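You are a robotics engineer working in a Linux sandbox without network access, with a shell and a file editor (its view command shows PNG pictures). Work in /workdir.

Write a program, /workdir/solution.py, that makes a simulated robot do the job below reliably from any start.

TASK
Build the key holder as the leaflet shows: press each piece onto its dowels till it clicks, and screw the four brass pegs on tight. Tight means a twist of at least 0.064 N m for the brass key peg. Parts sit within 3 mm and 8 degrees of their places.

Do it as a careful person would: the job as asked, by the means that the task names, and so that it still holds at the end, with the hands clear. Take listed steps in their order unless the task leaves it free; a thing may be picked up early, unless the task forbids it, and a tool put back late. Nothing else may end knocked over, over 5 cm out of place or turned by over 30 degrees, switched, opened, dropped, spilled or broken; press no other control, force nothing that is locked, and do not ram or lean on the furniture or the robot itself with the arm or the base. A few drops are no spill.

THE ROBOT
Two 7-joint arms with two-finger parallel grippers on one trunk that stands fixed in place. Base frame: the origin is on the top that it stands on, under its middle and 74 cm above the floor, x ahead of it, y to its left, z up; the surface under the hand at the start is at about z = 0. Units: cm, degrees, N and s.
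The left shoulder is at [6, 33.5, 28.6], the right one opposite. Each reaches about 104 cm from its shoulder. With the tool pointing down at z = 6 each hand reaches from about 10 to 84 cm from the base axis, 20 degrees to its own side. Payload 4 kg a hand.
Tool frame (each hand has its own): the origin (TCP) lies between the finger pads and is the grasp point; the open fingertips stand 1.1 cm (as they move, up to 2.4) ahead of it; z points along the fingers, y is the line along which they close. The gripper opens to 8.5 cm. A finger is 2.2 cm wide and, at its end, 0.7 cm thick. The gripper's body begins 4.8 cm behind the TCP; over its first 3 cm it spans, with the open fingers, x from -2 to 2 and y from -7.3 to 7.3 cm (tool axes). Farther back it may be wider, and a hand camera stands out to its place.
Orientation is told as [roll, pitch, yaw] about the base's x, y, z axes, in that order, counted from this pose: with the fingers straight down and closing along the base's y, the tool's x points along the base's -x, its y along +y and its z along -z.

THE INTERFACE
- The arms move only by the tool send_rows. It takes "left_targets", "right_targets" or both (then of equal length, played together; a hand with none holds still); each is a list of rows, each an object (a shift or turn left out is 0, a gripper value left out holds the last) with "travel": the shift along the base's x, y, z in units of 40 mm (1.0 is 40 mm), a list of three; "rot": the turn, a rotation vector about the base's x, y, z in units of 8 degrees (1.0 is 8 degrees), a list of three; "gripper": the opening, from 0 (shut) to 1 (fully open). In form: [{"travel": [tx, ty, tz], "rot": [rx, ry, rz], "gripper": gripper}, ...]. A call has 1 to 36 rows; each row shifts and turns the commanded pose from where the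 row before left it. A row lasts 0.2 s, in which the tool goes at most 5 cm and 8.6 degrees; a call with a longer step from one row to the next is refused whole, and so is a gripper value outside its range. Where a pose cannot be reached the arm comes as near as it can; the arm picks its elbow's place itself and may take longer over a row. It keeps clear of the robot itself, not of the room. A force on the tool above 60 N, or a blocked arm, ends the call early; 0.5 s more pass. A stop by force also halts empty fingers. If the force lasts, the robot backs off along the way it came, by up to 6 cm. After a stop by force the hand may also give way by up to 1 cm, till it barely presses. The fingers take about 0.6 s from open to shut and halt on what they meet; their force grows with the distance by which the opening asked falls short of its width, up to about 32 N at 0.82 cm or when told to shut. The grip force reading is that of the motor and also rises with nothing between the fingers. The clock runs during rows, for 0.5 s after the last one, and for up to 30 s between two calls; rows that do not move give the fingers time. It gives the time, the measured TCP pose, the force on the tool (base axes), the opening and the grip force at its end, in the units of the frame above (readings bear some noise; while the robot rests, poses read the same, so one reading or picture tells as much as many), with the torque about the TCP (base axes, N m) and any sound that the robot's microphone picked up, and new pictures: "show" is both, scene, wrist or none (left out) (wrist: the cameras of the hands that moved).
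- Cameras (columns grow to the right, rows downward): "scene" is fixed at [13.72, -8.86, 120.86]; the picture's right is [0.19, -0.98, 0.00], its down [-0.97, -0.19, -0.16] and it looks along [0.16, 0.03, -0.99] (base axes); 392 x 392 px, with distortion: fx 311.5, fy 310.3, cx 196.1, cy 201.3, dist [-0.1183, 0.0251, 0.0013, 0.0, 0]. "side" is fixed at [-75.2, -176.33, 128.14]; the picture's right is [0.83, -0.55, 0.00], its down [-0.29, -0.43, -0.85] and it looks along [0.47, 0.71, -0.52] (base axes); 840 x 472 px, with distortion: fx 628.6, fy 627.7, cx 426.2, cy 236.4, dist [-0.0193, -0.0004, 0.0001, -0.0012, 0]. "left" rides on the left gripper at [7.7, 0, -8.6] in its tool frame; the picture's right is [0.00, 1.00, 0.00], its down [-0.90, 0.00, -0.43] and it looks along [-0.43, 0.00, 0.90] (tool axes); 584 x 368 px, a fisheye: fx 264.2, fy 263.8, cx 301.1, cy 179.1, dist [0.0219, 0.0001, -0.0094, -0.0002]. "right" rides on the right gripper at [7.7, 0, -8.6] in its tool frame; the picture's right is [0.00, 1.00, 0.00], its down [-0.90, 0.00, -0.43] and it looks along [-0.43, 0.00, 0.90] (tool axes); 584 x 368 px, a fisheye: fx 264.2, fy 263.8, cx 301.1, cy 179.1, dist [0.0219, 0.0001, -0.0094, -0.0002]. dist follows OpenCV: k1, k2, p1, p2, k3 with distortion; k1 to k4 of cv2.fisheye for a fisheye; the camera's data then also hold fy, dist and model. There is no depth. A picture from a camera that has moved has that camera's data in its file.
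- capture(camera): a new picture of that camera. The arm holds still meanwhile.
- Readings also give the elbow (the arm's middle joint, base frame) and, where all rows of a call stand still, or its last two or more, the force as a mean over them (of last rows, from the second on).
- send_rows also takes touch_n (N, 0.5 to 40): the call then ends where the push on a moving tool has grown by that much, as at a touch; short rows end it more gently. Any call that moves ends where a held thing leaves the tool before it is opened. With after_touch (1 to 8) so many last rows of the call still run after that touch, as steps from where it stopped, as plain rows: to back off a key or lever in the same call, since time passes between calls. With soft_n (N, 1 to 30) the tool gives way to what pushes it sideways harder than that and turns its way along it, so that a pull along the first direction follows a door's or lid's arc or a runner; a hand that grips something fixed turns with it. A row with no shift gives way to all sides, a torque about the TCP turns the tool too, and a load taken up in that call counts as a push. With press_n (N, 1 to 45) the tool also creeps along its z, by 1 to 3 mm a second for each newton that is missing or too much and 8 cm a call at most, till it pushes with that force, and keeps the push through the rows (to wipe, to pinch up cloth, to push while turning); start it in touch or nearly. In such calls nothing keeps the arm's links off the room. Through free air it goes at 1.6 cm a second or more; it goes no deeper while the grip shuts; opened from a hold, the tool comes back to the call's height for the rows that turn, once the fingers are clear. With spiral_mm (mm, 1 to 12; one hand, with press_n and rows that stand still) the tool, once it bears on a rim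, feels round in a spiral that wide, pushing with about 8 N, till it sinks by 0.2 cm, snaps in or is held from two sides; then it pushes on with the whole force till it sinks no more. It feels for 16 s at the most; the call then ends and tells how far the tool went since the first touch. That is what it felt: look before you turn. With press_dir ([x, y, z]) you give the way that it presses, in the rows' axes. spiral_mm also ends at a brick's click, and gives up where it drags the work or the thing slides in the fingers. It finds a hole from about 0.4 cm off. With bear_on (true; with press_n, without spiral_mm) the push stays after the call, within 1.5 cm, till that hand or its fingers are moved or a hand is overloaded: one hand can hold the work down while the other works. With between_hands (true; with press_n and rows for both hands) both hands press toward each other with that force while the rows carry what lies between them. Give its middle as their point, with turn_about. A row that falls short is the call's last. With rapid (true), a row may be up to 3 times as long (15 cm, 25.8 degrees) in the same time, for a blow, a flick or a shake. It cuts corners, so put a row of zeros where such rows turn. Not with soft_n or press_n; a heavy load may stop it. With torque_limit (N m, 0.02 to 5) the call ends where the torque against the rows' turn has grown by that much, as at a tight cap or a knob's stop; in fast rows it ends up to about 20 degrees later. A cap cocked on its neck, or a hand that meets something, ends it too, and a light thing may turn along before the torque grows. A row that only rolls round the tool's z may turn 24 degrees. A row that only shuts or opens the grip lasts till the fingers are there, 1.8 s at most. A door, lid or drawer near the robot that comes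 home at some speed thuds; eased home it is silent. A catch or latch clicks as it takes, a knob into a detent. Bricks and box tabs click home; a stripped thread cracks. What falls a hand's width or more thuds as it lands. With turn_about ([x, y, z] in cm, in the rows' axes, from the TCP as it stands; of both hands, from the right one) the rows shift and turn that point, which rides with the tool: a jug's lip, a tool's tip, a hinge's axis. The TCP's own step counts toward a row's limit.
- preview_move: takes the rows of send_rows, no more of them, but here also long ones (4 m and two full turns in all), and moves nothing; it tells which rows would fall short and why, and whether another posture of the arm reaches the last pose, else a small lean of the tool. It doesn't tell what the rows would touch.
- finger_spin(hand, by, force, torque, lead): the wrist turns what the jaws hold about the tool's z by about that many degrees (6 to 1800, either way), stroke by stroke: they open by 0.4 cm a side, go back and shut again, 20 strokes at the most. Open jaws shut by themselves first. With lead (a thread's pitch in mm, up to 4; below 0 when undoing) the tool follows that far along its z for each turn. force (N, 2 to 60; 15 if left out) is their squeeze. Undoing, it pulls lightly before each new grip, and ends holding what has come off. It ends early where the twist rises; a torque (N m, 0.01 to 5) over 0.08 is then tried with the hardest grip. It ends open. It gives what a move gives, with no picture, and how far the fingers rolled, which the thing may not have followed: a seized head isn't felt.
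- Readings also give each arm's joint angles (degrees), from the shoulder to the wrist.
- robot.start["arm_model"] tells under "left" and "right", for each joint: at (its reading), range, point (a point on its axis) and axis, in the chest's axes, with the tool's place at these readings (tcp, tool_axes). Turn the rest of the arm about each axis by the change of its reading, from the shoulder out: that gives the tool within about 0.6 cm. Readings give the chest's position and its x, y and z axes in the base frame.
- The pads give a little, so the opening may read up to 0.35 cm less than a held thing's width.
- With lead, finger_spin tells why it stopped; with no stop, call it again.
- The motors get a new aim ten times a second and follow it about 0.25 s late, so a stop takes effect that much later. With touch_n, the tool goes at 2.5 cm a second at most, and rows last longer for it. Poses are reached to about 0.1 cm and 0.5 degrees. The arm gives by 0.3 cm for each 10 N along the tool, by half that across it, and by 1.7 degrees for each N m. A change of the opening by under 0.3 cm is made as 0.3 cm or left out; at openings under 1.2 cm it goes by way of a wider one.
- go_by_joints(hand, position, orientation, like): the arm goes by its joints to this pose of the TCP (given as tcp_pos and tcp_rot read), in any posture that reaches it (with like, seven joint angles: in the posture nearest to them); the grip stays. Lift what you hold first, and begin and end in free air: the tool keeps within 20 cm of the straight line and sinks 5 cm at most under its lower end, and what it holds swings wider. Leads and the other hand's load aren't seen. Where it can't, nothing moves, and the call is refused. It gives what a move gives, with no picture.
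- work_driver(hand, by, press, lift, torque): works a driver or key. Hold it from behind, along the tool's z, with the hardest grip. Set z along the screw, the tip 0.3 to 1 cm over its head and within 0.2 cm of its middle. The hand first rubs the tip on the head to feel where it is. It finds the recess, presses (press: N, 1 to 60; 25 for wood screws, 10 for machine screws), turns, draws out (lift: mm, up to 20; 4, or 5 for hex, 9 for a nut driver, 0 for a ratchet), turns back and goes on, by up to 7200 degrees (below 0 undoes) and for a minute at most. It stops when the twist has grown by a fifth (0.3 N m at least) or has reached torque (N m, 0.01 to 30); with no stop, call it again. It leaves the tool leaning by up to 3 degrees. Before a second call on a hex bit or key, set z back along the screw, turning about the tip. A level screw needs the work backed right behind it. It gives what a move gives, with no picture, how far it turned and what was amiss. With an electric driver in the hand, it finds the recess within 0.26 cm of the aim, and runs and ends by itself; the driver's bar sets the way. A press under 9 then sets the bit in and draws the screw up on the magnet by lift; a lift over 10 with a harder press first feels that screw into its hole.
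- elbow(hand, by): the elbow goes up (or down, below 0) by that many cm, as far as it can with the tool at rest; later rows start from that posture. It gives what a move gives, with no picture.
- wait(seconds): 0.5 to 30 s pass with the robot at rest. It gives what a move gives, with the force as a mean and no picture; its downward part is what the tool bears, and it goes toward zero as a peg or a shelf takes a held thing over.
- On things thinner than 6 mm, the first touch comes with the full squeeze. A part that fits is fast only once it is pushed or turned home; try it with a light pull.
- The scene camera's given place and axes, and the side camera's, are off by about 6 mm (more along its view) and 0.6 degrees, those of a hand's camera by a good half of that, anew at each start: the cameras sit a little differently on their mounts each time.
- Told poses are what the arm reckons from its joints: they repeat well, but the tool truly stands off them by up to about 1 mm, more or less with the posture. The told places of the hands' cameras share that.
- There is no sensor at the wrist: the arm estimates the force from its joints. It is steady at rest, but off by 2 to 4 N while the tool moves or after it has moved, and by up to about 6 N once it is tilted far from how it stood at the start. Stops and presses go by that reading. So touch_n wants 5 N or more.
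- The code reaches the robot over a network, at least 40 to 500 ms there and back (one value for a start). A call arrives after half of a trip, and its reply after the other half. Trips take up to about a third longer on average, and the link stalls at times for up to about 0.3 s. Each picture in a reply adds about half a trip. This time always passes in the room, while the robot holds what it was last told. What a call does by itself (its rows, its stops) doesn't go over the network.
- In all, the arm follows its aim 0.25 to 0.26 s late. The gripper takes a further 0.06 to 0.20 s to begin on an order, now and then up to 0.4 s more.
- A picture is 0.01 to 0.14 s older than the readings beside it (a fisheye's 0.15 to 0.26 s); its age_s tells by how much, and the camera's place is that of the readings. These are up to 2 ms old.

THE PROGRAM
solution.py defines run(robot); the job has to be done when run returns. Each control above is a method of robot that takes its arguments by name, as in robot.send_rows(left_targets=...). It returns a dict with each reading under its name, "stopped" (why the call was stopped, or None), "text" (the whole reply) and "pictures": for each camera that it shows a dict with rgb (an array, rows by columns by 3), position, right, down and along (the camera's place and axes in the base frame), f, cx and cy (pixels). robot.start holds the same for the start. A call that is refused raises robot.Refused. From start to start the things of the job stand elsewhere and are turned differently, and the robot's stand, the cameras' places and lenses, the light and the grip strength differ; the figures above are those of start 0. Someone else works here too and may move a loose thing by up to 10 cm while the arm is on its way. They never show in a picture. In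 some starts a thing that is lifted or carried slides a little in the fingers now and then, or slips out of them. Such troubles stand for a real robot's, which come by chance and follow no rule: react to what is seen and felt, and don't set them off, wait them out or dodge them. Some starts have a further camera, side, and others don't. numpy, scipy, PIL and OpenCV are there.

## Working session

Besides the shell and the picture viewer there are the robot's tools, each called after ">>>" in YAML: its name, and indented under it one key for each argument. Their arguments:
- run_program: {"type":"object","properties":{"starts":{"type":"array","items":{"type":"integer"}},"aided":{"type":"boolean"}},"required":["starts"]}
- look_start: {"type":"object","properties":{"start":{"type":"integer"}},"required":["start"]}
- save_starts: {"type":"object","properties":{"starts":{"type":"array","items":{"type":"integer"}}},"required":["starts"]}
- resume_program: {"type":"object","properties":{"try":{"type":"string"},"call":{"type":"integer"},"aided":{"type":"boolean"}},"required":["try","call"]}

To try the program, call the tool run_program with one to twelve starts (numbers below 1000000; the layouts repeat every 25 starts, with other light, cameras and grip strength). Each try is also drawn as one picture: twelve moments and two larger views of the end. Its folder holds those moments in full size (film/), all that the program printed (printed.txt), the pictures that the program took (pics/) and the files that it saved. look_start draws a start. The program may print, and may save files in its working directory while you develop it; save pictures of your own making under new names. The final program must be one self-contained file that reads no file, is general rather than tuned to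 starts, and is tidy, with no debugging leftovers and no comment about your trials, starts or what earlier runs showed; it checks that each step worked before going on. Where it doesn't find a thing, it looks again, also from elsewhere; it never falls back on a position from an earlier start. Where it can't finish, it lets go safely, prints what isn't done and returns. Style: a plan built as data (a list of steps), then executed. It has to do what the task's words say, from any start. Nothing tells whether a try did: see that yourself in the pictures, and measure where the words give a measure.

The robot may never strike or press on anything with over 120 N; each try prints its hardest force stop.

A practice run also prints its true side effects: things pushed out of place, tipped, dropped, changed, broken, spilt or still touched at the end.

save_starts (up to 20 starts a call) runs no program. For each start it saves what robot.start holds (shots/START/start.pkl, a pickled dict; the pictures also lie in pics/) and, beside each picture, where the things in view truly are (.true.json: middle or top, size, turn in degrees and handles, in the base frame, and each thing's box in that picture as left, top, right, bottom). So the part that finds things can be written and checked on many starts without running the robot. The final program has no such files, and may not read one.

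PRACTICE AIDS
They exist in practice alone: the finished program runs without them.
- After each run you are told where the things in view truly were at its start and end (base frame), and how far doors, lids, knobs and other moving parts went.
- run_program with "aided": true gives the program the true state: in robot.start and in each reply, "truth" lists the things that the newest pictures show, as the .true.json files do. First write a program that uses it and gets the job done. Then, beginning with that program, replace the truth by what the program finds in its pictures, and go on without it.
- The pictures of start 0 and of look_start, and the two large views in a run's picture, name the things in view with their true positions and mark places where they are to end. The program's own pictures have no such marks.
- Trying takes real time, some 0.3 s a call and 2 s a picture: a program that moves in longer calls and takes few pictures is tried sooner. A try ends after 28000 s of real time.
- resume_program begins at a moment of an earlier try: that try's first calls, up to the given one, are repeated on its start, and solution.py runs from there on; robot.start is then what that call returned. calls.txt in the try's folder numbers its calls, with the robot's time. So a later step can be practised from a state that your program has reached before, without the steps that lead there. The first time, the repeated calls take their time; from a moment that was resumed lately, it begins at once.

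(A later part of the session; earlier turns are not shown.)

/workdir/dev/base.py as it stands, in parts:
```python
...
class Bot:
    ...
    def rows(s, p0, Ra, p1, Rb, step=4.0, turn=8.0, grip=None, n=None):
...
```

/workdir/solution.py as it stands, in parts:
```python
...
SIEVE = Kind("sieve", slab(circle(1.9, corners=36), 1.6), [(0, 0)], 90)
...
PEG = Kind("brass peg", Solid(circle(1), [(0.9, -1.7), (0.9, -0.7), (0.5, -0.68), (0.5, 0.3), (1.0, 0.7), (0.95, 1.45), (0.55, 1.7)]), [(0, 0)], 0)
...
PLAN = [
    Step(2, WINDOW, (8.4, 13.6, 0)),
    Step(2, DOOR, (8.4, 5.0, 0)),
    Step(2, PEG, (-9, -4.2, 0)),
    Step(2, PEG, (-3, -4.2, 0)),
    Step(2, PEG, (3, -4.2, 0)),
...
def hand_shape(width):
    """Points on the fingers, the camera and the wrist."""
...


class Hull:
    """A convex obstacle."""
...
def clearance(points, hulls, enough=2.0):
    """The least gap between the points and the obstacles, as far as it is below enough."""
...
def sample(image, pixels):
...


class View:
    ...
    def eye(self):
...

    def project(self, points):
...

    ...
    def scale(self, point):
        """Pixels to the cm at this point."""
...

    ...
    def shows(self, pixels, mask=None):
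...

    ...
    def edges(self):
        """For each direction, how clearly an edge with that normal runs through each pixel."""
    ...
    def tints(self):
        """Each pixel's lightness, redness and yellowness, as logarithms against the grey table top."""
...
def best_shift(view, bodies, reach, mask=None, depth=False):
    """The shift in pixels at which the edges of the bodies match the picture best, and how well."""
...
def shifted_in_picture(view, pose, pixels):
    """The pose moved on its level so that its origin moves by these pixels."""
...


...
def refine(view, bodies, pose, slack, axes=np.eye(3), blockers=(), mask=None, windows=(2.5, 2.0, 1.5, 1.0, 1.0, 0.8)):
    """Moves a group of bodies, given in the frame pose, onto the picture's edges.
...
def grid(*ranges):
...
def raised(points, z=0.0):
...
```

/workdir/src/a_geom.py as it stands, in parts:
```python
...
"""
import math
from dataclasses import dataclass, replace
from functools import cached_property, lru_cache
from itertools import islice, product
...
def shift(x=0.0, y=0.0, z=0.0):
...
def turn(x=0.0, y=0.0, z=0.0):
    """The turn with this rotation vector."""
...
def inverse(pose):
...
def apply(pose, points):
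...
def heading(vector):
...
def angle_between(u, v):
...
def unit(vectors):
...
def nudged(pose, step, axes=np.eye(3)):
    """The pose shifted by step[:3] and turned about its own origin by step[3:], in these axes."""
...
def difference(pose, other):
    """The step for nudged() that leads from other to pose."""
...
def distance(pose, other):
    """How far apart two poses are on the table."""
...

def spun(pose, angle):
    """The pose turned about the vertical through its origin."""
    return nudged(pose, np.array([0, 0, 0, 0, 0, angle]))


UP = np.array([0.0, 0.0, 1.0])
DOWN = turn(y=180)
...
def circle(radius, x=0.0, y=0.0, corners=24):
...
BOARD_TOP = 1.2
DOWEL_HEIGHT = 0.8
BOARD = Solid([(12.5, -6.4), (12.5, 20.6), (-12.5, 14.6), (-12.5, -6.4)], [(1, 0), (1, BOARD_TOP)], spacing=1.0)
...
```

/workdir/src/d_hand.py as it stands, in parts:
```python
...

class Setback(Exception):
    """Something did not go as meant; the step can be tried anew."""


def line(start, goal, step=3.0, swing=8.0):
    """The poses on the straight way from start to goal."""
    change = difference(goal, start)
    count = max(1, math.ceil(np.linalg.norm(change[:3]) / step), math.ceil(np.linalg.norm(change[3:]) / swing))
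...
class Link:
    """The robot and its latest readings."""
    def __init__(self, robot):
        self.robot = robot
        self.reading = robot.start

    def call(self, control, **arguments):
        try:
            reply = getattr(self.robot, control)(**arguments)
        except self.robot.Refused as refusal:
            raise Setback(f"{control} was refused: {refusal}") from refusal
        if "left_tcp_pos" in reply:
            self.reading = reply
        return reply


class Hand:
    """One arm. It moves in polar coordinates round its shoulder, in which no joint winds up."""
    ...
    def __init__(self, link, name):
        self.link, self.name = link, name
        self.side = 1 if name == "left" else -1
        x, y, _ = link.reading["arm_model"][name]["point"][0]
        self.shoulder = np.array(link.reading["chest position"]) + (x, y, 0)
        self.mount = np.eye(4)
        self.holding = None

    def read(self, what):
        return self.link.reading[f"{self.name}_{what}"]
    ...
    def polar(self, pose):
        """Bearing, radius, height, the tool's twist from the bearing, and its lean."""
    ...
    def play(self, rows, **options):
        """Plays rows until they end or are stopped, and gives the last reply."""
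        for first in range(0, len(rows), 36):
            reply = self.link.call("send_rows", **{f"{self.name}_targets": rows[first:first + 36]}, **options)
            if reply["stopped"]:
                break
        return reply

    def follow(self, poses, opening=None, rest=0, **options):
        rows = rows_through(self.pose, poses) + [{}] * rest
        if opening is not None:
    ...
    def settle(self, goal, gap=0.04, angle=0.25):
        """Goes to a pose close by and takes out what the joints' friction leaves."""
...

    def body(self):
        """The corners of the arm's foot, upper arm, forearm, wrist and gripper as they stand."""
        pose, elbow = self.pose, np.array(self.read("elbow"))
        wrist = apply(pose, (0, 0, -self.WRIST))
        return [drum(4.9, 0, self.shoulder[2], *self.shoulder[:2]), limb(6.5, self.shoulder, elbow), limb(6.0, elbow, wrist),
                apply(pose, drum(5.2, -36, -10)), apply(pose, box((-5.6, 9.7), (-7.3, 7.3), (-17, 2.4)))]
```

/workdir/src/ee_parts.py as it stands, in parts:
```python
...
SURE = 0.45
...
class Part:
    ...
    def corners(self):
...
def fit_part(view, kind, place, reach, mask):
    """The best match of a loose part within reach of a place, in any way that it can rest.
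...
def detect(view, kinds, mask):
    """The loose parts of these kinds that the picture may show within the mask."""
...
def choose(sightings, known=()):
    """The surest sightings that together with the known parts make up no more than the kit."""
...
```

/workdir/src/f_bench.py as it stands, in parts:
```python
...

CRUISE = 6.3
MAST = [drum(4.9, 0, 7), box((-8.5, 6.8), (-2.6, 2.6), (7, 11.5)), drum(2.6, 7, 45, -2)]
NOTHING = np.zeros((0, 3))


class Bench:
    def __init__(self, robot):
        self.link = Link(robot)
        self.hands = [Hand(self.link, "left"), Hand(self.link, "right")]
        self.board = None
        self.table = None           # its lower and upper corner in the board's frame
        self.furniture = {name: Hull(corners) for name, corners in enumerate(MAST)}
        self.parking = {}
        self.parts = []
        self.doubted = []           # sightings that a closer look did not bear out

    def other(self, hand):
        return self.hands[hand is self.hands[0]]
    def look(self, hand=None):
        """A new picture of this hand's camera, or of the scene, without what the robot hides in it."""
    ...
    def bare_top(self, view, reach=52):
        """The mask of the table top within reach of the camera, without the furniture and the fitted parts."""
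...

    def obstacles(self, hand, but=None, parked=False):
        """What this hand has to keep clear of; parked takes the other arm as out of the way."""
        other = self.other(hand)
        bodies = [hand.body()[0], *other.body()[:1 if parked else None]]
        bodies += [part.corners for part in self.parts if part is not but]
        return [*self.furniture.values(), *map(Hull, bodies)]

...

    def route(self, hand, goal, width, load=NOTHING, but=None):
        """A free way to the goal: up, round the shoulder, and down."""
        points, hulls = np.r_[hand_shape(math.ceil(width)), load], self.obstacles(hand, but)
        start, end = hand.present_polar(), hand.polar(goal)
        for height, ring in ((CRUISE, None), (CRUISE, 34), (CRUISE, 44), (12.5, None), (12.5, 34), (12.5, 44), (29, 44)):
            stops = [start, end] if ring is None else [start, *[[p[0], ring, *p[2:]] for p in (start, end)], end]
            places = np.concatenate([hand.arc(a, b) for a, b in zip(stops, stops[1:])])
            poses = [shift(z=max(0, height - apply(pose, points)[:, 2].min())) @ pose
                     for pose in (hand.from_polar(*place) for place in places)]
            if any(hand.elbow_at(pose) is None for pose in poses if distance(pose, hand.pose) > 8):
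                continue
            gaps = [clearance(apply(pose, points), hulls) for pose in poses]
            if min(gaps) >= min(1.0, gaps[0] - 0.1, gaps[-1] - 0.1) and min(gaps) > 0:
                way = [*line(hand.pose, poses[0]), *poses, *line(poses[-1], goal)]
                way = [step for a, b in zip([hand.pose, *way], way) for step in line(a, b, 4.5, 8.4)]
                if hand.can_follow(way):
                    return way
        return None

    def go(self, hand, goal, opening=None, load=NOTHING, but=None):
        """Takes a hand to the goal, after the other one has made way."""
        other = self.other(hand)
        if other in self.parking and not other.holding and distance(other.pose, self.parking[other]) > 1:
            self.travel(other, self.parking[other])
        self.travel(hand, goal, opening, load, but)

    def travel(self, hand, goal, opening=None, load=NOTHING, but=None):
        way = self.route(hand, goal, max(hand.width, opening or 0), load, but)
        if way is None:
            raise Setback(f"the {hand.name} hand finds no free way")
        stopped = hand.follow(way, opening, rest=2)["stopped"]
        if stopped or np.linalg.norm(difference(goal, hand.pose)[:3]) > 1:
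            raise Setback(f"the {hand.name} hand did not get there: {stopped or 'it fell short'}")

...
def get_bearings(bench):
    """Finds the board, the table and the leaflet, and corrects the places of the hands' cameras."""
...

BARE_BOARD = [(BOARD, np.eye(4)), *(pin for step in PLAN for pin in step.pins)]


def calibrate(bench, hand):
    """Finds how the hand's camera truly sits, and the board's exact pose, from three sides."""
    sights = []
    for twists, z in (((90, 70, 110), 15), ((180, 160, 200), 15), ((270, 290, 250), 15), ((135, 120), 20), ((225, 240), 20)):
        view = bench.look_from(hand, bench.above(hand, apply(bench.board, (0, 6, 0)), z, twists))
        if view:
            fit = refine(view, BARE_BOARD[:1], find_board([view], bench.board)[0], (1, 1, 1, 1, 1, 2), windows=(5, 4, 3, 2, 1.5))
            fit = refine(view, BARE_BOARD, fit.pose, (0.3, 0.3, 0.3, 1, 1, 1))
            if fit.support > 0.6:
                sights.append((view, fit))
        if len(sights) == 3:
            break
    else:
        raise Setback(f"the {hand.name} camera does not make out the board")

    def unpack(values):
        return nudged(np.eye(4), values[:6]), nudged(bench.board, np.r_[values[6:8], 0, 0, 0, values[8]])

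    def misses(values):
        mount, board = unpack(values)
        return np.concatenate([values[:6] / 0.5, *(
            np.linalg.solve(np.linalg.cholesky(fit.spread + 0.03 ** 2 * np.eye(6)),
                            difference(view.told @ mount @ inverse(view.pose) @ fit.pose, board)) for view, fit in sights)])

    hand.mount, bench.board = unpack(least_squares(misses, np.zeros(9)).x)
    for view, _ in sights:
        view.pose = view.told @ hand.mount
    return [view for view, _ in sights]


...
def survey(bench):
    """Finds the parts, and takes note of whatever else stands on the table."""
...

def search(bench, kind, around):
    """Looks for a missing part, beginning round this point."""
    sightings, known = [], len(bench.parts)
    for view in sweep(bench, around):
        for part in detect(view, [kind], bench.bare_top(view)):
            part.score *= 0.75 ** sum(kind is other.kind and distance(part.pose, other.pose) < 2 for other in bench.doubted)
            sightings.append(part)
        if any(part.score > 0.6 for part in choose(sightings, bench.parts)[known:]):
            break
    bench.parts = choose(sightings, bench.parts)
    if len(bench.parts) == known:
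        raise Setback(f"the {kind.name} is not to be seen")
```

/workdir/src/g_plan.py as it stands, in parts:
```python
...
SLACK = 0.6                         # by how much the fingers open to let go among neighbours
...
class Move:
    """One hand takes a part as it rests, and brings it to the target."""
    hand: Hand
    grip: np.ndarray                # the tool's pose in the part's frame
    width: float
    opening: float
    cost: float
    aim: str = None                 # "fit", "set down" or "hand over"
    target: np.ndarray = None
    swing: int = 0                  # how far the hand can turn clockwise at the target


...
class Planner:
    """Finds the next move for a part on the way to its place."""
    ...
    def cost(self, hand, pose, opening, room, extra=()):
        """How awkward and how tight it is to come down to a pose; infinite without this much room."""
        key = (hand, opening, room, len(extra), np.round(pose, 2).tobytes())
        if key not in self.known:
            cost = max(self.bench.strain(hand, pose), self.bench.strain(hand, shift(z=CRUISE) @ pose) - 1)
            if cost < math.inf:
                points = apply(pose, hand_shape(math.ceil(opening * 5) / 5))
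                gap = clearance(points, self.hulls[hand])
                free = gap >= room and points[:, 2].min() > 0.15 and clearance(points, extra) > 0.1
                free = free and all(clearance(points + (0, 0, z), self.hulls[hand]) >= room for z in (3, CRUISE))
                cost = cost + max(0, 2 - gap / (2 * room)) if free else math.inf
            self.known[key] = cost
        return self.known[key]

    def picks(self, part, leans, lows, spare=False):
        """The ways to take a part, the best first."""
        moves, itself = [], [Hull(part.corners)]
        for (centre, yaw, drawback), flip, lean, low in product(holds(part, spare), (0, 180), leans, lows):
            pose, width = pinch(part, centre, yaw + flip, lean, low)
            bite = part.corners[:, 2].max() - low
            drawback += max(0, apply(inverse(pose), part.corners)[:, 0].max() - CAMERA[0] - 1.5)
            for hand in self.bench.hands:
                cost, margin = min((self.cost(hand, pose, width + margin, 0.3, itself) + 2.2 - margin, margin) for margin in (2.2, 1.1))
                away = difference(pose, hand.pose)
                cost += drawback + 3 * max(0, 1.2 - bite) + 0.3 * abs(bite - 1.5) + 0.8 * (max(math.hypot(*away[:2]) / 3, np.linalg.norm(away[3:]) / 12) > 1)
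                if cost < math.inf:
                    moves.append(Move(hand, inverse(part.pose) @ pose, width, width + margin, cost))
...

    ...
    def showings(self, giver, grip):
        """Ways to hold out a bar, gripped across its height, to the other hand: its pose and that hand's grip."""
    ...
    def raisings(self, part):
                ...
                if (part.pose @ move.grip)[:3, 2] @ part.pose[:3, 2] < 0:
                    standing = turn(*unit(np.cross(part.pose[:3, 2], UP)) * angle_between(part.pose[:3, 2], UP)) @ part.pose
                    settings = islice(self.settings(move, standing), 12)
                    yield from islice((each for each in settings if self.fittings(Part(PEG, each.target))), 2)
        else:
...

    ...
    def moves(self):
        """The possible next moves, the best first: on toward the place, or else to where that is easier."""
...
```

View /workdir/pics/m.png

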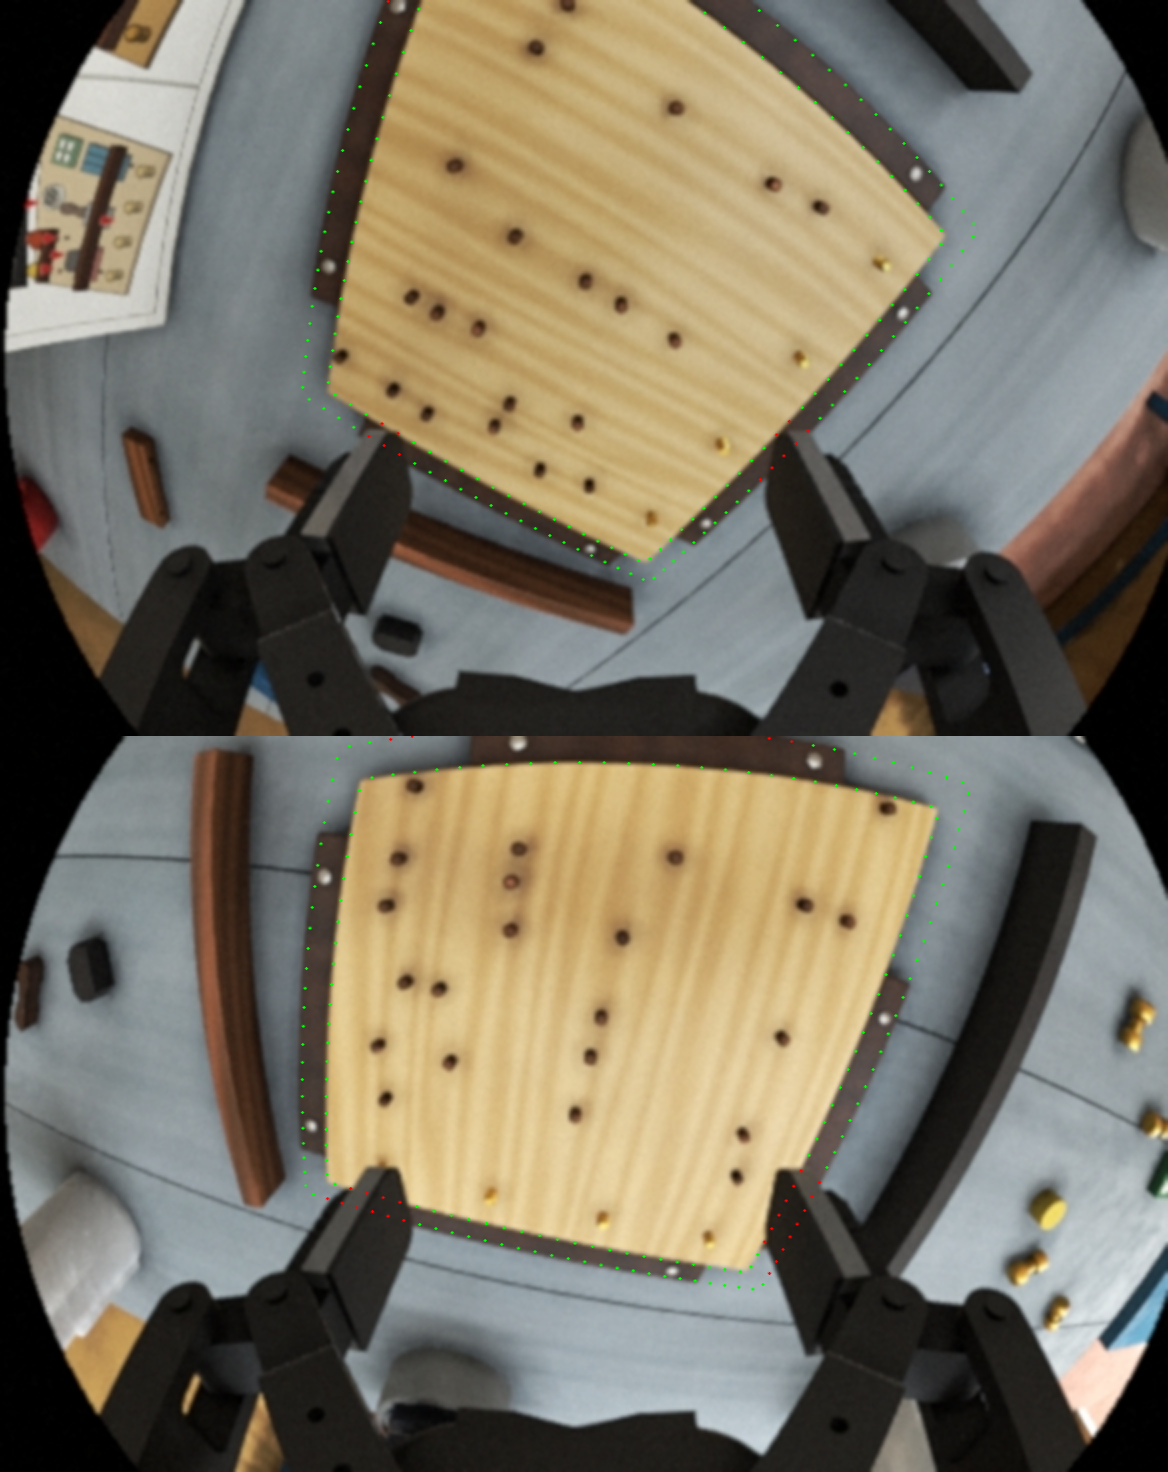

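```bash
cd /workdir && python - <<'E'
p='src/d_hand.py'; s=open(p).read()
s=s.replace('''    """Something did not go as meant; the step can be tried anew."""
''','''    """Something did not go as meant; the step can be tried anew."""


class NoWay(Setback):
    """There is no free way to a pose; the hand has not moved."""
''')
s=s.replace('''        self.reading = robot.start

''','''        self.reading = robot.start
        self.clicks = 0

''')
s=s.replace('''            self.reading = reply
        return reply
''','''            self.reading = reply
        self.clicks += any(sound in str(reply.get("heard")) for sound in ("snap", "click"))
        return reply
''')
s=s.replace('''        self.holding = None
''','''        self.holding = None
        self.held = None            # the held part's pose in the tool frame
''')
s=s.replace('''            reply = self.link.call("send_rows", **{f"{self.name}_targets": rows[first:first + 36]}, **options)
            if reply["stopped"]:
''','''            reply = self.link.call("send_rows", **{f"{self.name}_targets": rows[first:first + 36]}, **options)
            if self.holding:
                self.holding.pose = self.pose @ self.held
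                if self.width < 0.5 or "left the tool" in (reply["stopped"] or ""):
                    raise Setback(f"the {self.holding.kind.name} slipped out of the fingers")
            if reply["stopped"]:
''')
s=s.replace('''    def body(self):
''','''    def release(self, margin):
        self.holding = None
        self.grip(self.width + margin)

    def shape(self, width):
        """Points on the hand and on what it holds, in the tool frame."""
        load = [apply(self.held, self.holding.kind.solid.edges[::2, :3])] if self.holding else []
        return np.concatenate([hand_shape(math.ceil(width)), *load])

    def over(self, pose, height=CRUISE):
        """The pose straight above this one in which the hand and its load are no lower than the height."""
        return shift(z=max(0, height - apply(pose, self.shape(self.width))[:, 2].min())) @ pose

    def rise(self):
        self.move(self.over(self.pose), 2.0, rest=1)

    def body(self):
''')
s=s.replace('''class Setback(Exception):''','''CRUISE = 6.3                        # a height that clears the parts and the finished board


class Setback(Exception):''')
open(p,'w').write(s)

p='src/f_bench.py'; s=open(p).read()
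s=s.replace("CRUISE = 6.3\n","").replace("NOTHING = np.zeros((0, 3))\n","")
s=s.replace('''        self.doubted = []           # sightings that a closer look did not bear out
''','''        self.doubted = []           # sightings that a closer look did not bear out
        self.shunned = []           # the hands and poses of moves that went wrong
''')
s=s.replace("if part is not but]","if part not in (but, hand.holding)]")
s=s.replace('''    def route(self, hand, goal, width, load=NOTHING, but=None):''','''    def route(self, hand, goal, width):''')
s=s.replace("points, hulls = np.r_[hand_shape(math.ceil(width)), load], self.obstacles(hand, but)","points, hulls = hand.shape(width), self.obstacles(hand)")
s=s.replace("def go(self, hand, goal, opening=None, load=NOTHING, but=None):","def go(self, hand, goal, opening=None):")
s=s.replace("self.travel(hand, goal, opening, load, but)","self.travel(hand, goal, opening)")
s=s.replace("def travel(self, hand, goal, opening=None, load=NOTHING, but=None):","def travel(self, hand, goal, opening=None):")
s=s.replace("max(hand.width, opening or 0), load, but)","max(hand.width, opening or 0))")
s=s.replace('raise Setback(f"the {hand.name} hand finds no free way")','raise NoWay(f"the {hand.name} hand finds no free way")')
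s=s.replace('''    def obstacles(self, hand''','''    def loose(self, kind):
        return [part for part in self.parts if part.kind is kind and not part.step]

    def landmarks(self):
        """The board, the fitted parts and the bare pins, in the board's frame."""
        fitted = [part for part in self.parts if part.step]
        pins = [pin for step in PLAN if not any(part.step is step for part in fitted) for pin in step.pins]
        return [(BOARD, np.eye(4)), *pins, *((part.kind.solid, part.step.seat) for part in fitted)]

    def obstacles(self, hand''')
s=s.replace('''BARE_BOARD = [(BOARD, np.eye(4)), *(pin for step in PLAN for pin in step.pins)]


''','')
s=s.replace("refine(view, BARE_BOARD[:1], ","refine(view, [(BOARD, np.eye(4))], ").replace("refine(view, BARE_BOARD, ","refine(view, bench.landmarks(), ")
open(p,'w').write(s)

p='src/g_plan.py'; s=open(p).read()
s=s.replace('''                cost = cost + max(0, 2 - gap / (2 * room)) if free else math.inf
''','''                cost += 2 * sum(other is hand and alike(pose, shunned) for other, shunned in self.bench.shunned)
                cost = cost + max(0, 2 - gap / (2 * room)) if free else math.inf
''')
s=s.replace('''                away = difference(pose, hand.pose)
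                cost += drawback + 3 * max(0, 1.2 - bite) + 0.3 * abs(bite - 1.5) + 0.8 * (max(math.hypot(*away[:2]) / 3, np.linalg.norm(away[3:]) / 12) > 1)
''','''                cost += drawback + 3 * max(0, 1.2 - bite) + 0.3 * abs(bite - 1.5) + 0.8 * (not alike(pose, hand.pose))
''')
open(p,'w').write(s)

p='src/a_geom.py'; s=open(p).read()
s=s.replace('''def spun(pose''','''def alike(pose, other):
    """Whether two poses are much the same, apart from their height."""
    return distance(pose, other) < 3 and np.linalg.norm(difference(pose, other)[3:]) < 14


def spun(pose''')
open(p,'w').write(s)
E
cat > src/h_take.py <<'E'


# ---------------------------------------------------------------------------------------------
# Taking a part, setting it down and handing it over
# ---------------------------------------------------------------------------------------------

def mesh_angle(view, pose):
    """By how much the sieve's wires are turned from the pose's axes."""
    ticks = np.linspace(-1.1, 1.1, 45)
    pixels = view.project(apply(pose, raised(grid(ticks, ticks), SIEVE.height / 2)))
    along_x, along_y = np.gradient(sample(view.tints[..., 0], pixels.reshape(45, 45, 2)))
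    return np.angle(((along_x + 1j * along_y) ** 4).sum(), deg=True) / 4


def sight(bench, hand, part):
    """Takes a close look at a loose part. One that has gone from its place is sought round about."""
    view = bench.look(hand)
    mask = bench.bare_top(view)
    seen = fit_part(view, part.kind, shift(*part.pose[:2, 3]) @ turn(z=heading(part.pose[:3, 0])), 1.5, mask)
    if seen.score > SURE:
        part.pose = spun(seen.pose, mesh_angle(view, seen.pose)) if part.kind is SIEVE else seen.pose
        return True
    print(f"The {part.kind.name} is not where it was.")
    bench.parts.remove(part)
    bench.doubted.append(part)
    bench.parts = choose(detect(view, [part.kind], mask), bench.parts)
    return False


def approach(bench, step):
    """Brings a hand over a part for this step; gives the part, and a move that a close look bears out."""
    seen = None
    for _ in range(8):
        if not bench.loose(step.kind):
            search(bench, step.kind)
        parts = sorted(bench.loose(step.kind), key=lambda part: (
            part is not seen, not part.upright, distance(part.pose, bench.board @ step.seat)))
        for part, move in ((part, move) for part in parts for move in islice(Planner(bench, part, step).moves(), 8)):
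            lookout = move.hand.over(part.pose @ move.grip)
            if part is seen and alike(lookout, move.hand.pose):
                return part, move
            with suppress(NoWay):
                bench.go(move.hand, lookout, Hand.OPEN)
                break
        else:
            raise Setback(f"no hand can get at the {step.kind.name}")
        seen = part if sight(bench, move.hand, part) else None
    raise Setback(f"the {step.kind.name} is not to be made out")


def close_on(hand, part, grip, width):
    """Shuts the fingers, which centre the part between them and square it."""
    pose = part.pose
    hand.grip(0)
    if not -0.4 < hand.width - width < 0.3:
        hand.release(max(1.0, width + 1 - hand.width))
        raise Setback(f"the fingers did not get the {part.kind.name} as meant")
    hand.holding = part
    hand.held = nudged(inverse(grip), difference(inverse(hand.pose) @ pose, inverse(grip)) * (1, 0, 1, 0, 1, 0))


def take(part, move):
    hand, pose = move.hand, part.pose @ move.grip
    hand.move(hand.over(pose), opening=move.opening, rest=3)
    if hand.move(pose, 1.0, touch_n=8)["stopped"]:
        raise Setback(f"the fingers met something by the {part.kind.name}")
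    hand.settle(pose, 0.08, 0.6)
    close_on(hand, part, move.grip, move.width)


def set_down(bench, hand, target):
    part, pose = hand.holding, target @ inverse(hand.held)
    bench.go(hand, hand.over(pose))
    if hand.move(shift(z=0.9) @ pose, 1.0, touch_n=8)["stopped"]:
        raise Setback(f"something is in the way of the {part.kind.name}")
    if not hand.move(shift(z=-0.8) @ pose, 0.15, touch_n=5)["stopped"]:
        raise Setback(f"the {part.kind.name} did not meet the table")
    hand.release(1.6)
    part.pose = target
    hand.rise()


def put_away(bench, hand, step):
    """Sets the held part down on a free spot, in the way of resting that is nearest to how it is held."""
    part = hand.holding
    side = max((rest[2, :3] * sign for rest, _ in part.kind.rests for sign in (1, -1)), key=lambda axis: axis @ part.pose[2, :3] + 0.1 * axis[2])
    level = levelled(part.pose, side)
    for move in islice(Planner(bench, part, step).settings(Move(hand, inverse(hand.held), hand.width, 0, 0), level), 6):
        with suppress(NoWay):
            bench.shunned.append((hand, move.target @ move.grip))
            return set_down(bench, hand, move.target)
    raise Setback(f"there is no room to set the {part.kind.name} down")


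def shows_holes(view, part):
    """Whether the face that is taken for the part's top has the holes in it."""
    def lightness(points):
        pixels = view.project(apply(part.pose, raised(points, part.kind.height / 2)))
        return np.median(sample(view.tints[..., 0], pixels)) if view.shows(pixels).all() else math.nan

    darker = [lightness(circle(0.12, *hole, 8)) - lightness(circle(0.55, *hole, 12)) for hole in part.kind.holes]
    return any(by < -0.22 for by in darker)


def hand_over(bench, part, step, giver):
    """The other hand takes a lying bar by its faces, from the side without holes, and stands it up."""
    taker = bench.other(giver)
    for _ in range(2):
        for pose, grip in islice(Planner(bench, part, step).showings(giver, inverse(giver.held)), 6):
            with suppress(NoWay):
                bench.go(giver, pose @ inverse(giver.held))
                bench.travel(taker, part.pose @ grip @ shift(z=-5), 4.5)
                break
        else:
            raise Setback("the hands cannot meet")
        view = bench.look(taker)
        part.pose = refit(view, part, giver.pose[:3, :3], (0.3, 0.2, 0.3, 1, 2, 1), [])
        if not shows_holes(view, part):
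            break
        giver.held = giver.held @ turn(y=180)
    else:
        raise Setback(f"the {part.kind.name} shows holes on both sides")
    pose = part.pose @ grip
    taker.move(pose @ shift(z=-4))
    if taker.move(pose, 1.0, touch_n=8)["stopped"]:
        taker.move(pose @ shift(z=-5))
        raise Setback(f"the fingers met the {part.kind.name} too early")
    taker.settle(pose, 0.08, 0.6)
    close_on(taker, part, grip, part.kind.solid.size[1])
    giver.release(2.0)
    giver.move(giver.pose @ shift(z=-5), 1.5)
    part.pose = taker.pose @ taker.held
    put_away(bench, taker, step)
E
cat > src/i_fit.py <<'E'


# ---------------------------------------------------------------------------------------------
# Fitting a part
# ---------------------------------------------------------------------------------------------

def find_seat(bench, view, seat):
    """Where the picture shows a seat, going by the board, its pins and the fitted parts."""
    bodies = [(solid, inverse(seat) @ bench.board @ pose) for solid, pose in bench.landmarks()]
    blockers = [(part.kind.solid, part.pose) for part in bench.parts if part.pose[2, 3] > BOARD_TOP + 0.5]
    fit = refine(view, bodies, seat, (0.15, 0.15, 0.1, 0.3, 0.3, 0.4), blockers=blockers, windows=(4, 3, 2, 1.5, 1, 0.8))
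    if fit.support < 0.4:
        raise Setback("the board is not to be made out")
    return fit.pose


def line_up(bench, hand, seat):
    """The tool's pose that puts the held part on its seat, from a picture of both."""
    view, part = bench.look(hand), hand.holding
    part.pose = refit(view, part, hand.pose[:3, :3], (0.12, 0.06, 0.06, 0.4, 0.5, 0.7), [])
    hand.held = inverse(hand.pose) @ part.pose
    return find_seat(bench, view, seat) @ inverse(hand.held)


def lower(bench, hand, seat):
    """Lowers the held part till it bears; gives the tool's pose at the seat and the height that is left."""
    solid = hand.holding.kind.solid
    beside = [part.corners[:, 2].max() for part in bench.parts
              if part.step and clearance(apply(seat, solid.skin), [Hull(part.corners)]) < 0.5]
    height = max([BOARD_TOP + DOWEL_HEIGHT, *beside]) - BOARD_TOP + 0.4
    pose = shift(z=height) @ seat @ inverse(hand.held)
    if hand.move(shift(z=0.6) @ pose, 1.0, touch_n=8)["stopped"]:
        raise Setback("something lies on the board")
    hand.move(pose, 0.5, touch_n=8, rest=2)
    for _ in range(3):
        goal = line_up(bench, hand, seat)
        miss = difference(shift(z=height) @ goal, hand.pose)
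        hand.settle(shift(z=height) @ goal)
        if np.linalg.norm(miss[:3]) < 0.3 and np.linalg.norm(miss[3:]) < 2:
            break
    close = shift(z=DOWEL_HEIGHT + 0.2) @ goal
    if not hand.move(close, 0.4, touch_n=6)["stopped"]:
        hand.settle(close)
        hand.move(shift(z=-0.2) @ goal, 0.1, touch_n=6)
    return goal, hand.pose[2, 3] - goal[2, 3]


def press_on(bench, move):
    hand, clicks = move.hand, bench.link.clicks
    seats = [move.target, spun(move.target, -move.swing)] * 2
    for seat in seats:
        if not alike(hand.holding.pose, seat):
            bench.go(hand, hand.over(seat @ inverse(hand.held)))
        goal, height = lower(bench, hand, seat)
        if 0.55 < height < DOWEL_HEIGHT + 0.3:
            line_up(bench, hand, seat)
            hand.play([{}] * 4, press_n=14, spiral_mm=2.5)
            height = hand.pose[2, 3] - goal[2, 3]
        if height < 0.55:
            break
        hand.move(shift(z=2.5) @ hand.pose, 1.0)
    else:
        raise Setback(f"the {hand.holding.kind.name} does not find its dowels")
    for force in (12, 18, 24):
        if bench.link.clicks == clicks:
            hand.play([{}] * 6, press_n=force)
    line_up(bench, hand, seat)
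    hand.release(SLACK)
    hand.rise()
    if bench.link.clicks == clicks:
        raise Setback("no click")


def screw_on(bench, move):
    hand, seat = move.hand, move.target
    bench.go(hand, hand.over(seat @ inverse(hand.held)))
    for _ in range(3):
        goal, height = lower(bench, hand, seat)
        if 0.55 < height < DOWEL_HEIGHT + 0.3:
            hand.play([{}] * 4, press_n=8, spiral_mm=2.5)
            height = hand.pose[2, 3] - goal[2, 3]
        if height < 0.55:
            break
        hand.move(shift(z=1.5) @ hand.pose, 1.0)
    else:
        raise Setback("the peg does not find its stud")
    start, rolled = hand.pose, 0
    hand.holding = None
    while rolled < 1800:
        reply = bench.link.call("finger_spin", hand=hand.name, by=move.swing, force=20, torque=0.12, lead=1.0)
        rolled += reply["fingers rolled"]
        if reply["stopped"]:
            break
        hand.move(shift(z=-min(height, rolled / 3600)) @ start, swing=8.5)
    hand.rise()
    if "twist" not in (reply["stopped"] or ""):
        raise Setback(f"the peg did not come tight: {reply['stopped']}")


def check(bench, hand, step):
    """How a picture shows the step's part against its seat."""
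    view = bench.look(hand)
    seat = find_seat(bench, view, bench.board @ step.seat)
    blockers = [(part.kind.solid, part.pose) for part in bench.parts if part.step and part.step is not step]
    fit = refine(view, [(step.kind.solid, np.eye(4))], seat, (0.2, 0.2, 0.3, 0, 0, 3), blockers=blockers)
    return fit, difference(fit.pose, seat)
E
cat > src/j_run.py <<'E'


# ---------------------------------------------------------------------------------------------
# Carrying out the plan
# ---------------------------------------------------------------------------------------------

def advance(bench, step):
    """Makes one move with a part for this step; says whether the part is now fitted."""
    part, move = approach(bench, step)
    poses = [pose @ move.grip for pose in (part.pose, move.target) if pose is not None]
    try:
        take(part, move)
        if move.aim == "hand over":
            hand_over(bench, part, step, move.hand)
        elif move.aim == "set down":
            set_down(bench, move.hand, move.target)
        else:
            (screw_on if step.kind is PEG else press_on)(bench, move)
            part.pose, part.step = bench.board @ step.seat, step
            check(bench, move.hand, step)
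    except Setback:
        bench.shunned += [(move.hand, pose) for pose in poses]
        raise
    return part.step is not None


def recover(bench, step):
    """Leaves both hands empty and clear of the work."""
    for hand in bench.hands:
        if hand.holding and hand.width < 0.5:
            bench.parts.remove(hand.holding)
            bench.doubted.append(hand.holding)
            hand.release(3)
        hand.rise()
        if hand.holding:
            put_away(bench, hand, step)


def carry_out(bench, step):
    bench.shunned.clear()
    for _ in range(14):
        try:
            recover(bench, step)
            if advance(bench, step):
                return
        except Setback as setback:
            print(f"Trying again, as {setback}.")
    raise Setback(f"the {step.kind.name} could not be fitted")


def run(robot):
    bench = Bench(robot)
    try:
        get_bearings(bench)
        survey(bench)
        for step in PLAN:
            carry_out(bench, step)
    except Setback as setback:
        print(f"Stopping, as {setback}.")
    for hand in bench.parking:
        bench.travel(hand, bench.parking[hand])
E
python - <<'E'
p='/workdir/src/a_geom.py'; s=open(p).read()
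s=s.replace("import math\n","import math\nfrom contextlib import suppress\n")
s=s.replace('''UP = np.array([0.0, 0.0, 1.0])''','''def levelled(pose, axis):
    """The pose tilted about its origin so that this axis of its own points up."""
    upward = pose[:3, :3] @ axis
    return nudged(pose, np.r_[0, 0, 0, unit(np.cross(upward, UP)) * angle_between(upward, UP)])


UP = np.array([0.0, 0.0, 1.0])''')
open(p,'w').write(s)
p='/workdir/src/g_plan.py'; s=open(p).read()
s=s.replace("""                    standing = turn(*unit(np.cross(part.pose[:3, 2], UP)) * angle_between(part.pose[:3, 2], UP)) @ part.pose
                    settings = islice(self.settings(move, standing), 12)
""","""                    settings = islice(self.settings(move, levelled(part.pose, UP)), 12)
""")
open(p,'w').write(s)
p='/workdir/src/f_bench.py'; s=open(p).read()
s=s.replace('''def search(bench, kind, around):
    """Looks for a missing part, beginning round this point."""
    sightings, known = [], len(bench.parts)
''','''def search(bench, kind):
    """Looks for a missing part, beginning where it was last thought to be."""
    sightings, known = [], len(bench.parts)
    around = next((part.pose[:3, 3] for part in reversed(bench.doubted) if part.kind is kind), None)
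''')
open(p,'w').write(s)
p='/workdir/src/ee_parts.py'; s=open(p).read()
s+='''

def refit(view, part, axes, slack, blockers):
    """The pose of a held part in the picture, also if it has slid or tipped between the fingers."""
    bodies = [(part.kind.solid, np.eye(4))]
    best = refine(view, bodies, part.pose, slack, axes, blockers)
    wanted = best.support + 0.06
    for tilt in (0, -6, 6, -14, 14):
        pose = nudged(part.pose, np.array([0, 0, 0, 0, tilt, 0]), axes)
        pixels, _ = best_shift(view, [(part.kind.solid, pose)], math.ceil(view.scale(pose[:3, 3])))
        fit = refine(view, bodies, shifted_in_picture(view, pose, pixels), (0.5, 0.2, 0.5, 1, 6, 2), axes, blockers,
                     windows=(4, 3, 2.5, 2, 1.5, 1, 0.8))
        if fit.support > wanted and fit.seen > 0.7 * best.seen:
            best, wanted = fit, fit.support
    if best.support < 0.3:
        raise Setback(f"the {part.kind.name} is not to be made out in the fingers")
    return best.pose
'''
open(p,'w').write(s)
E
cat > dev/x_log.py <<'E'


import pickle, time, os
np.set_printoptions(precision=2, suppress=True, linewidth=170)
LOG = []; CALLS = []; TAG = ['']; NOTES = []; STATE = {}
_call = Link.call
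def _snap():
    b = STATE.get('bench')
    if b is None or b.board is None: return None
    return dict(board=b.board.copy(), parts=[(p.kind.name, p.pose.copy(), PLAN.index(p.step) if p.step else None) for p in b.parts],
                hands=[(h.mount, b.parts.index(h.holding) if h.holding in b.parts else None, h.held) for h in b.hands])
def _logged(self, control, **a):
    r = _call(self, control, **a)
    CALLS.append((TAG[0], control, a, {k: v for k, v in r.items() if k not in ('pictures', 'truth')}))
    if control == 'capture':
        LOG.append((TAG[0], r['pictures'][a['camera']], {**{k: v for k, v in self.reading.items() if k != 'pictures'}, 'truth': r.get('truth'), 'camera': a['camera'], 'state': _snap(), 'call': len(CALLS)}))
    if control == 'preview_move' and 'every row is in reach' not in r['text']: note('PREVIEW', r['text'][:200].replace('\n', ' '))
    if r.get('heard'): note('HEARD', r['heard'])
    return r
Link.call = _logged
def note(*a):
    b = STATE.get('bench')
    NOTES.append('%4.0f c%d p%d ' % (b.link.reading['time'] if b else 0, len(CALLS), len(LOG)) + ' '.join(str(x) for x in a))
_print = print
def print(*a):
    note('PRINT', *a); _print('t%.0f' % STATE['bench'].link.reading['time'], *a)
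def save():
    pickle.dump(LOG, open('log.pkl', 'wb')); pickle.dump(CALLS, open('calls.pkl', 'wb')); open('notes.txt', 'w').write('\n'.join(NOTES) + '\n')
    b = STATE['bench']
    if b.parking: pickle.dump(dict(board=b.board, table=b.table, mounts=[h.mount for h in b.hands], furniture={k: h.corners for k, h in b.furniture.items()}, parking=[b.parking.get(h) for h in b.hands]), open('bench.pkl', 'wb'))
_init = Bench.__init__
def _binit(self, robot):
    _init(self, robot); STATE['bench'] = self
Bench.__init__ = _binit
def hook(name, before=None, after=None):
    f = globals()[name]
    def g(*a, **k):
        old = TAG[0]; TAG[0] = name
        pre = before(*a, **k) if before else None
        try: r = f(*a, **k)
        finally: TAG[0] = old
        if after: after(r, pre, *a, **k)
        return r
    globals()[name] = g
def _desc(part, m):
    a = m.hand.polar(part.pose @ m.grip); s = '%s %s %s at %s r%.0f t%.0f l%.0f w%.2f' % (part.kind.name, m.aim, m.hand.name, part.pose[:3, 3], a[1], a[3], np.linalg.norm(a[4:]), m.width)
    if m.target is not None: s += ' -> %s t%.0f' % (m.target[:3, 3], m.hand.polar(m.target @ m.grip)[3])
    return s + ' c%.1f' % m.cost
hook('get_bearings', after=lambda r, p, b: note('board', b.board[:2, 3], heading(b.board[:3, 0]), b.table, [difference(h.mount, np.eye(4)) for h in b.hands]))
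hook('survey', after=lambda r, p, b: note('survey', len(b.parts), [k for k in b.furniture], ['%s %.2f' % (x.kind.name[:4], x.score) for x in b.parts if x.score < 0.6]))
hook('search', before=lambda b, k: note('search', k.name))
hook('sight', before=lambda b, h, p: p.pose, after=lambda r, p0, b, h, p: note('  sight', p.kind.name, r, (p.pose - p0)[:3, 3]))
hook('take', before=lambda p, m: note('take', _desc(p, m)), after=lambda r, p0, p, m: note('  grip w%.2f F%.0f' % (m.hand.width, m.hand.read('gripper_force'))))
hook('set_down', after=lambda r, p0, b, h, t: note('  set down'))
hook('hand_over')
hook('shows_holes', after=lambda r, p0, v, p: note('  holes', r))
hook('line_up', before=lambda b, h, s: (h.held, h.pose), after=lambda r, p0, b, h, s: note('  line_up held', difference(h.held, p0[0]), 'miss', np.r_[p0[1][:3, :3].T @ difference(r, p0[1])[:3], p0[1][:3, :3].T @ difference(r, p0[1])[3:]]))
hook('lower', after=lambda r, p0, b, h, s: note('  lower h%.2f' % r[1], 'off', h.pose[:3, :3].T @ difference(h.pose, r[0])[:3], '%.2f' % difference(h.pose, r[0])[5], 'F', h.read('force')))
hook('check', after=lambda r, p0, b, h, s: note('  check', r if not isinstance(r, tuple) else ('%.2f %.2f' % (r[0].support, r[0].seen), r[1])))
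_play = Hand.play
def _lplay(self, rows, **o):
    p0 = self.pose; r = _play(self, rows, **o)
    if 'press_n' in o: note('  press', o, 'went', p0[:3, :3].T @ difference(self.pose, p0)[:3], '%.2f' % difference(self.pose, p0)[5], 'F', self.read('force'), (r['stopped'] or '')[28:70])
    return r
Hand.play = _lplay
_run = run
def run(robot):
    try: _run(robot)
    finally: save()
E
dev/build.sh src/[a-y]*.py dev/x_log.py; python -m pyflakes solution.py 2>/dev/null | head; cd dev; python t32.py 0
```

```text
1785 /workdir/solution.py
layout 0
  pot         0.5s Sl(r18 t189 l22>t185 @38,50 c5) Fl(r36 t185 l0>t138 low0.65 x-0.0 c1)
  mortar      0.5s Sr(r72 t171 l12>t180 @44,-34 c7) Fr(r36 t180 l0>t51 low0.65 x0.0 c3)
  cheese      2.3s Sr(r13 t173 l32>t182 @40,-43 c6) Fr(r36 t167 l0>t232 low0.35 x0.0 c2)
```

>>> run_program:
  starts: [0,1]
  aided: true

```text
start 0: the program ran to its end; ended at 812 s after 440 calls; force stops 0; side effects: none; picture: runs/012_start0/film.png
truly, at the start (base frame, cm): miniature ledge middle [34.5, 15.8, 1.6], turned 18.0 degrees; miniature roof middle [35.5, -24.0, 2.0], turned -14.0 degrees; miniature shelf middle [56.2, 27.1, 0.7], turned 70.0 degrees; miniature stove middle [42.2, 26.1, 1.1], turned -71.0 degrees; miniature pot middle [16.2, 46.9, 1.0], turned 63.0 degrees; miniature mortar middle [19.3, 39.7, 1.1], turned 178.0 degrees; miniature pestle middle [25.0, 26.9, 0.9], turned -87.0 degrees; miniature door middle [46.0, 41.2, 0.8], turned 64.0 degrees; miniature window middle [29.5, -60.2, 0.8], turned -172.0 degrees; miniature water jar middle [59.4, -36.6, 1.0], turned 161.0 degrees; miniature cheese middle [17.6, -38.4, 0.9], turned 162.0 degrees; miniature sieve middle [46.3, -36.6, 0.8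], turned -116.0 degrees; brass key peg middle [36.7, -39.7, 1.0], turned 125.0 degrees; brass key peg middle [45.0, -50.5, 1.0], turned 40.0 degrees; brass key peg middle [23.8, -33.5, 1.0], turned -179.0 degrees; brass key peg middle [31.4, -46.4, 1.0], turned -170.0 degrees
truly, at the end (base frame, cm): miniature ledge middle [34.5, 15.8, 1.6], turned 18.0 degrees; miniature roof middle [35.5, -24.0, 2.0], turned -14.0 degrees; miniature shelf middle [56.2, 27.1, 0.7], turned 70.0 degrees; miniature stove middle [42.2, 26.1, 1.1], turned -71.0 degrees; miniature pot middle [16.2, 46.9, 1.0], turned 63.0 degrees; miniature mortar middle [19.3, 39.7, 1.1], turned 178.0 degrees; miniature pestle middle [25.0, 26.9, 0.9], turned -87.0 degrees; miniature door middle [46.0, 41.2, 0.8], turned 64.0 degrees; miniature window middle [43.6, -41.0, 2.1], turned -171.0 degrees; miniature water jar middle [59.4, -36.6, 1.0], turned 161.0 degrees; miniature cheese middle [17.6, -38.4, 0.9], turned 162.0 degrees; miniature sieve middle [46.3, -36.6, 0.8], turned -116.0 degrees; brass key peg middle [36.7, -39.7, 1.0], turned 125.0 degrees; brass key peg middle [45.0, -50.5, 1.0], turned 40.0 degrees; brass key peg middle [23.8, -33.5, 1.0], turned -179.0 degrees; brass key peg middle [31.4, -46.4, 1.0], turned -170.0 degrees
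t148 Trying again, as the window slipped out of the fingers.
t200 Trying again, as the window is not to be seen.
t246 Trying again, as the window is not to be seen.
t291 Trying again, as the window is not to be seen.
t354 Trying again, as the window is not to be seen.
t422 Trying again, as the window is not to be seen.
t471 Trying again, as the window is not to be seen.
t522 Trying again, as the window is not to be seen.
t568 Trying again, as the window is not to be seen.
t613 Trying again, as the window is not to be seen.
t659 Trying again, as the window is not to be seen.
t704 Trying again, as the window is not to be seen.
t754 Trying again, as the window is not to be seen.
t806 Trying again, as the window is not to be seen.
t806 Stopping, as the window could not be fitted.

start 1: the program ran to its end; ended at 1346 s after 565 calls; force stops 2, the hardest at 63 N; side effects: none; picture: runs/012_start1/film.png
truly, at the start (base frame, cm): miniature ledge middle [26.6, 17.9, 1.6], turned 2.0 degrees; miniature roof middle [35.5, -19.0, 2.0], turned -14.0 degrees; miniature shelf middle [26.6, 25.0, 0.7], turned -159.0 degrees; miniature stove middle [23.0, 37.6, 1.1], turned -55.0 degrees; miniature pot middle [15.2, 38.5, 1.0], turned -124.0 degrees; miniature mortar middle [61.3, 29.3, 1.1], turned 58.0 degrees; miniature pestle middle [46.4, 34.8, 0.9], turned -133.0 degrees; miniature door middle [39.3, 25.7, 0.8], turned -160.0 degrees; miniature window middle [25.5, -43.1, 0.8], turned -41.0 degrees; miniature water jar middle [29.6, -51.3, 1.0], turned -146.0 degrees; miniature cheese middle [43.2, -36.8, 0.9], turned 172.0 degrees; miniature sieve middle [62.9, -30.3, 0.8], turned -137.0 degrees; brass key peg middle [36.5, -35.8,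 1.0], turned -157.0 degrees; brass key peg middle [14.0, -18.5, 1.0], turned -93.0 degrees; brass key peg middle [44.8, -46.4, 1.0], turned 14.0 degrees; brass key peg middle [34.5, -41.1, 1.0], turned 83.0 degrees
truly, at the end (base frame, cm): miniature ledge middle [26.6, 17.9, 1.6], turned 2.0 degrees; miniature roof middle [35.5, -19.0, 2.0], turned -14.0 degrees; miniature shelf middle [26.6, 25.0, 0.7], turned -159.0 degrees; miniature stove middle [23.0, 37.6, 1.1], turned -55.0 degrees; miniature pot middle [15.2, 38.5, 1.0], turned -124.0 degrees; miniature mortar middle [61.3, 29.3, 1.1], turned 58.0 degrees; miniature pestle middle [34.0, 0.8, 2.9], turned -91.0 degrees; miniature door middle [30.6, -7.4, 2.0], turned 90.0 degrees; miniature window middle [39.2, -7.4, 2.0], turned 90.0 degrees; miniature water jar middle [29.6, -51.3, 1.0], turned -146.0 degrees; miniature cheese middle [43.2, -36.8, 0.9], turned 172.0 degrees; miniature sieve middle [39.4, -0.4, 2.0], turned -45.0 degrees; brass key peg middle [21.4, -2.0, 2.9], turned 179.0 degrees; brass key peg middle [21.4, 4.0, 2.9], turned -89.0 degrees; brass key peg middle [21.4, -8.0, 2.9], turned -99.0 degrees; brass key peg middle [21.4, 10.0, 2.9], turned -86.0 degrees
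t103 Looking from elsewhere: the left hand did not get there: stopped in row 9 (left hand): the force on the tool passed its limit at 63 N (the readings are from after the stop); the commanded pose is now the measured one.
t106 Looking from elsewhere: the left hand did not get there: stopped in row 7 (left hand): the force on the tool passed its limit at 63 N (the readings are from after the stop); the commanded pose is now the measured one.
t283 Trying again, as the right hand finds no free way.
t309 The brass peg is not where it was.
t711 The brass peg is not where it was.
t1302 Trying again, as no click.
t1304 Trying again, as no hand can get at the pestle.
t1307 Trying again, as no hand can get at the pestle.
t1309 Trying again, as no hand can get at the pestle.
t1312 Trying again, as no hand can get at the pestle.
t1315 Trying again, as no hand can get at the pestle.
t1318 Trying again, as no hand can get at the pestle.
t1321 Trying again, as no hand can get at the pestle.
t1324 Trying again, as no hand can get at the pestle.
t1327 Trying again, as no hand can get at the pestle.
t1330 Trying again, as no hand can get at the pestle.
t1332 Trying again, as no hand can get at the pestle.
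t1335 Trying again, as no hand can get at the pestle.
t1338 Trying again, as no hand can get at the pestle.
t1338 Stopping, as the pestle could not be fitted.
```

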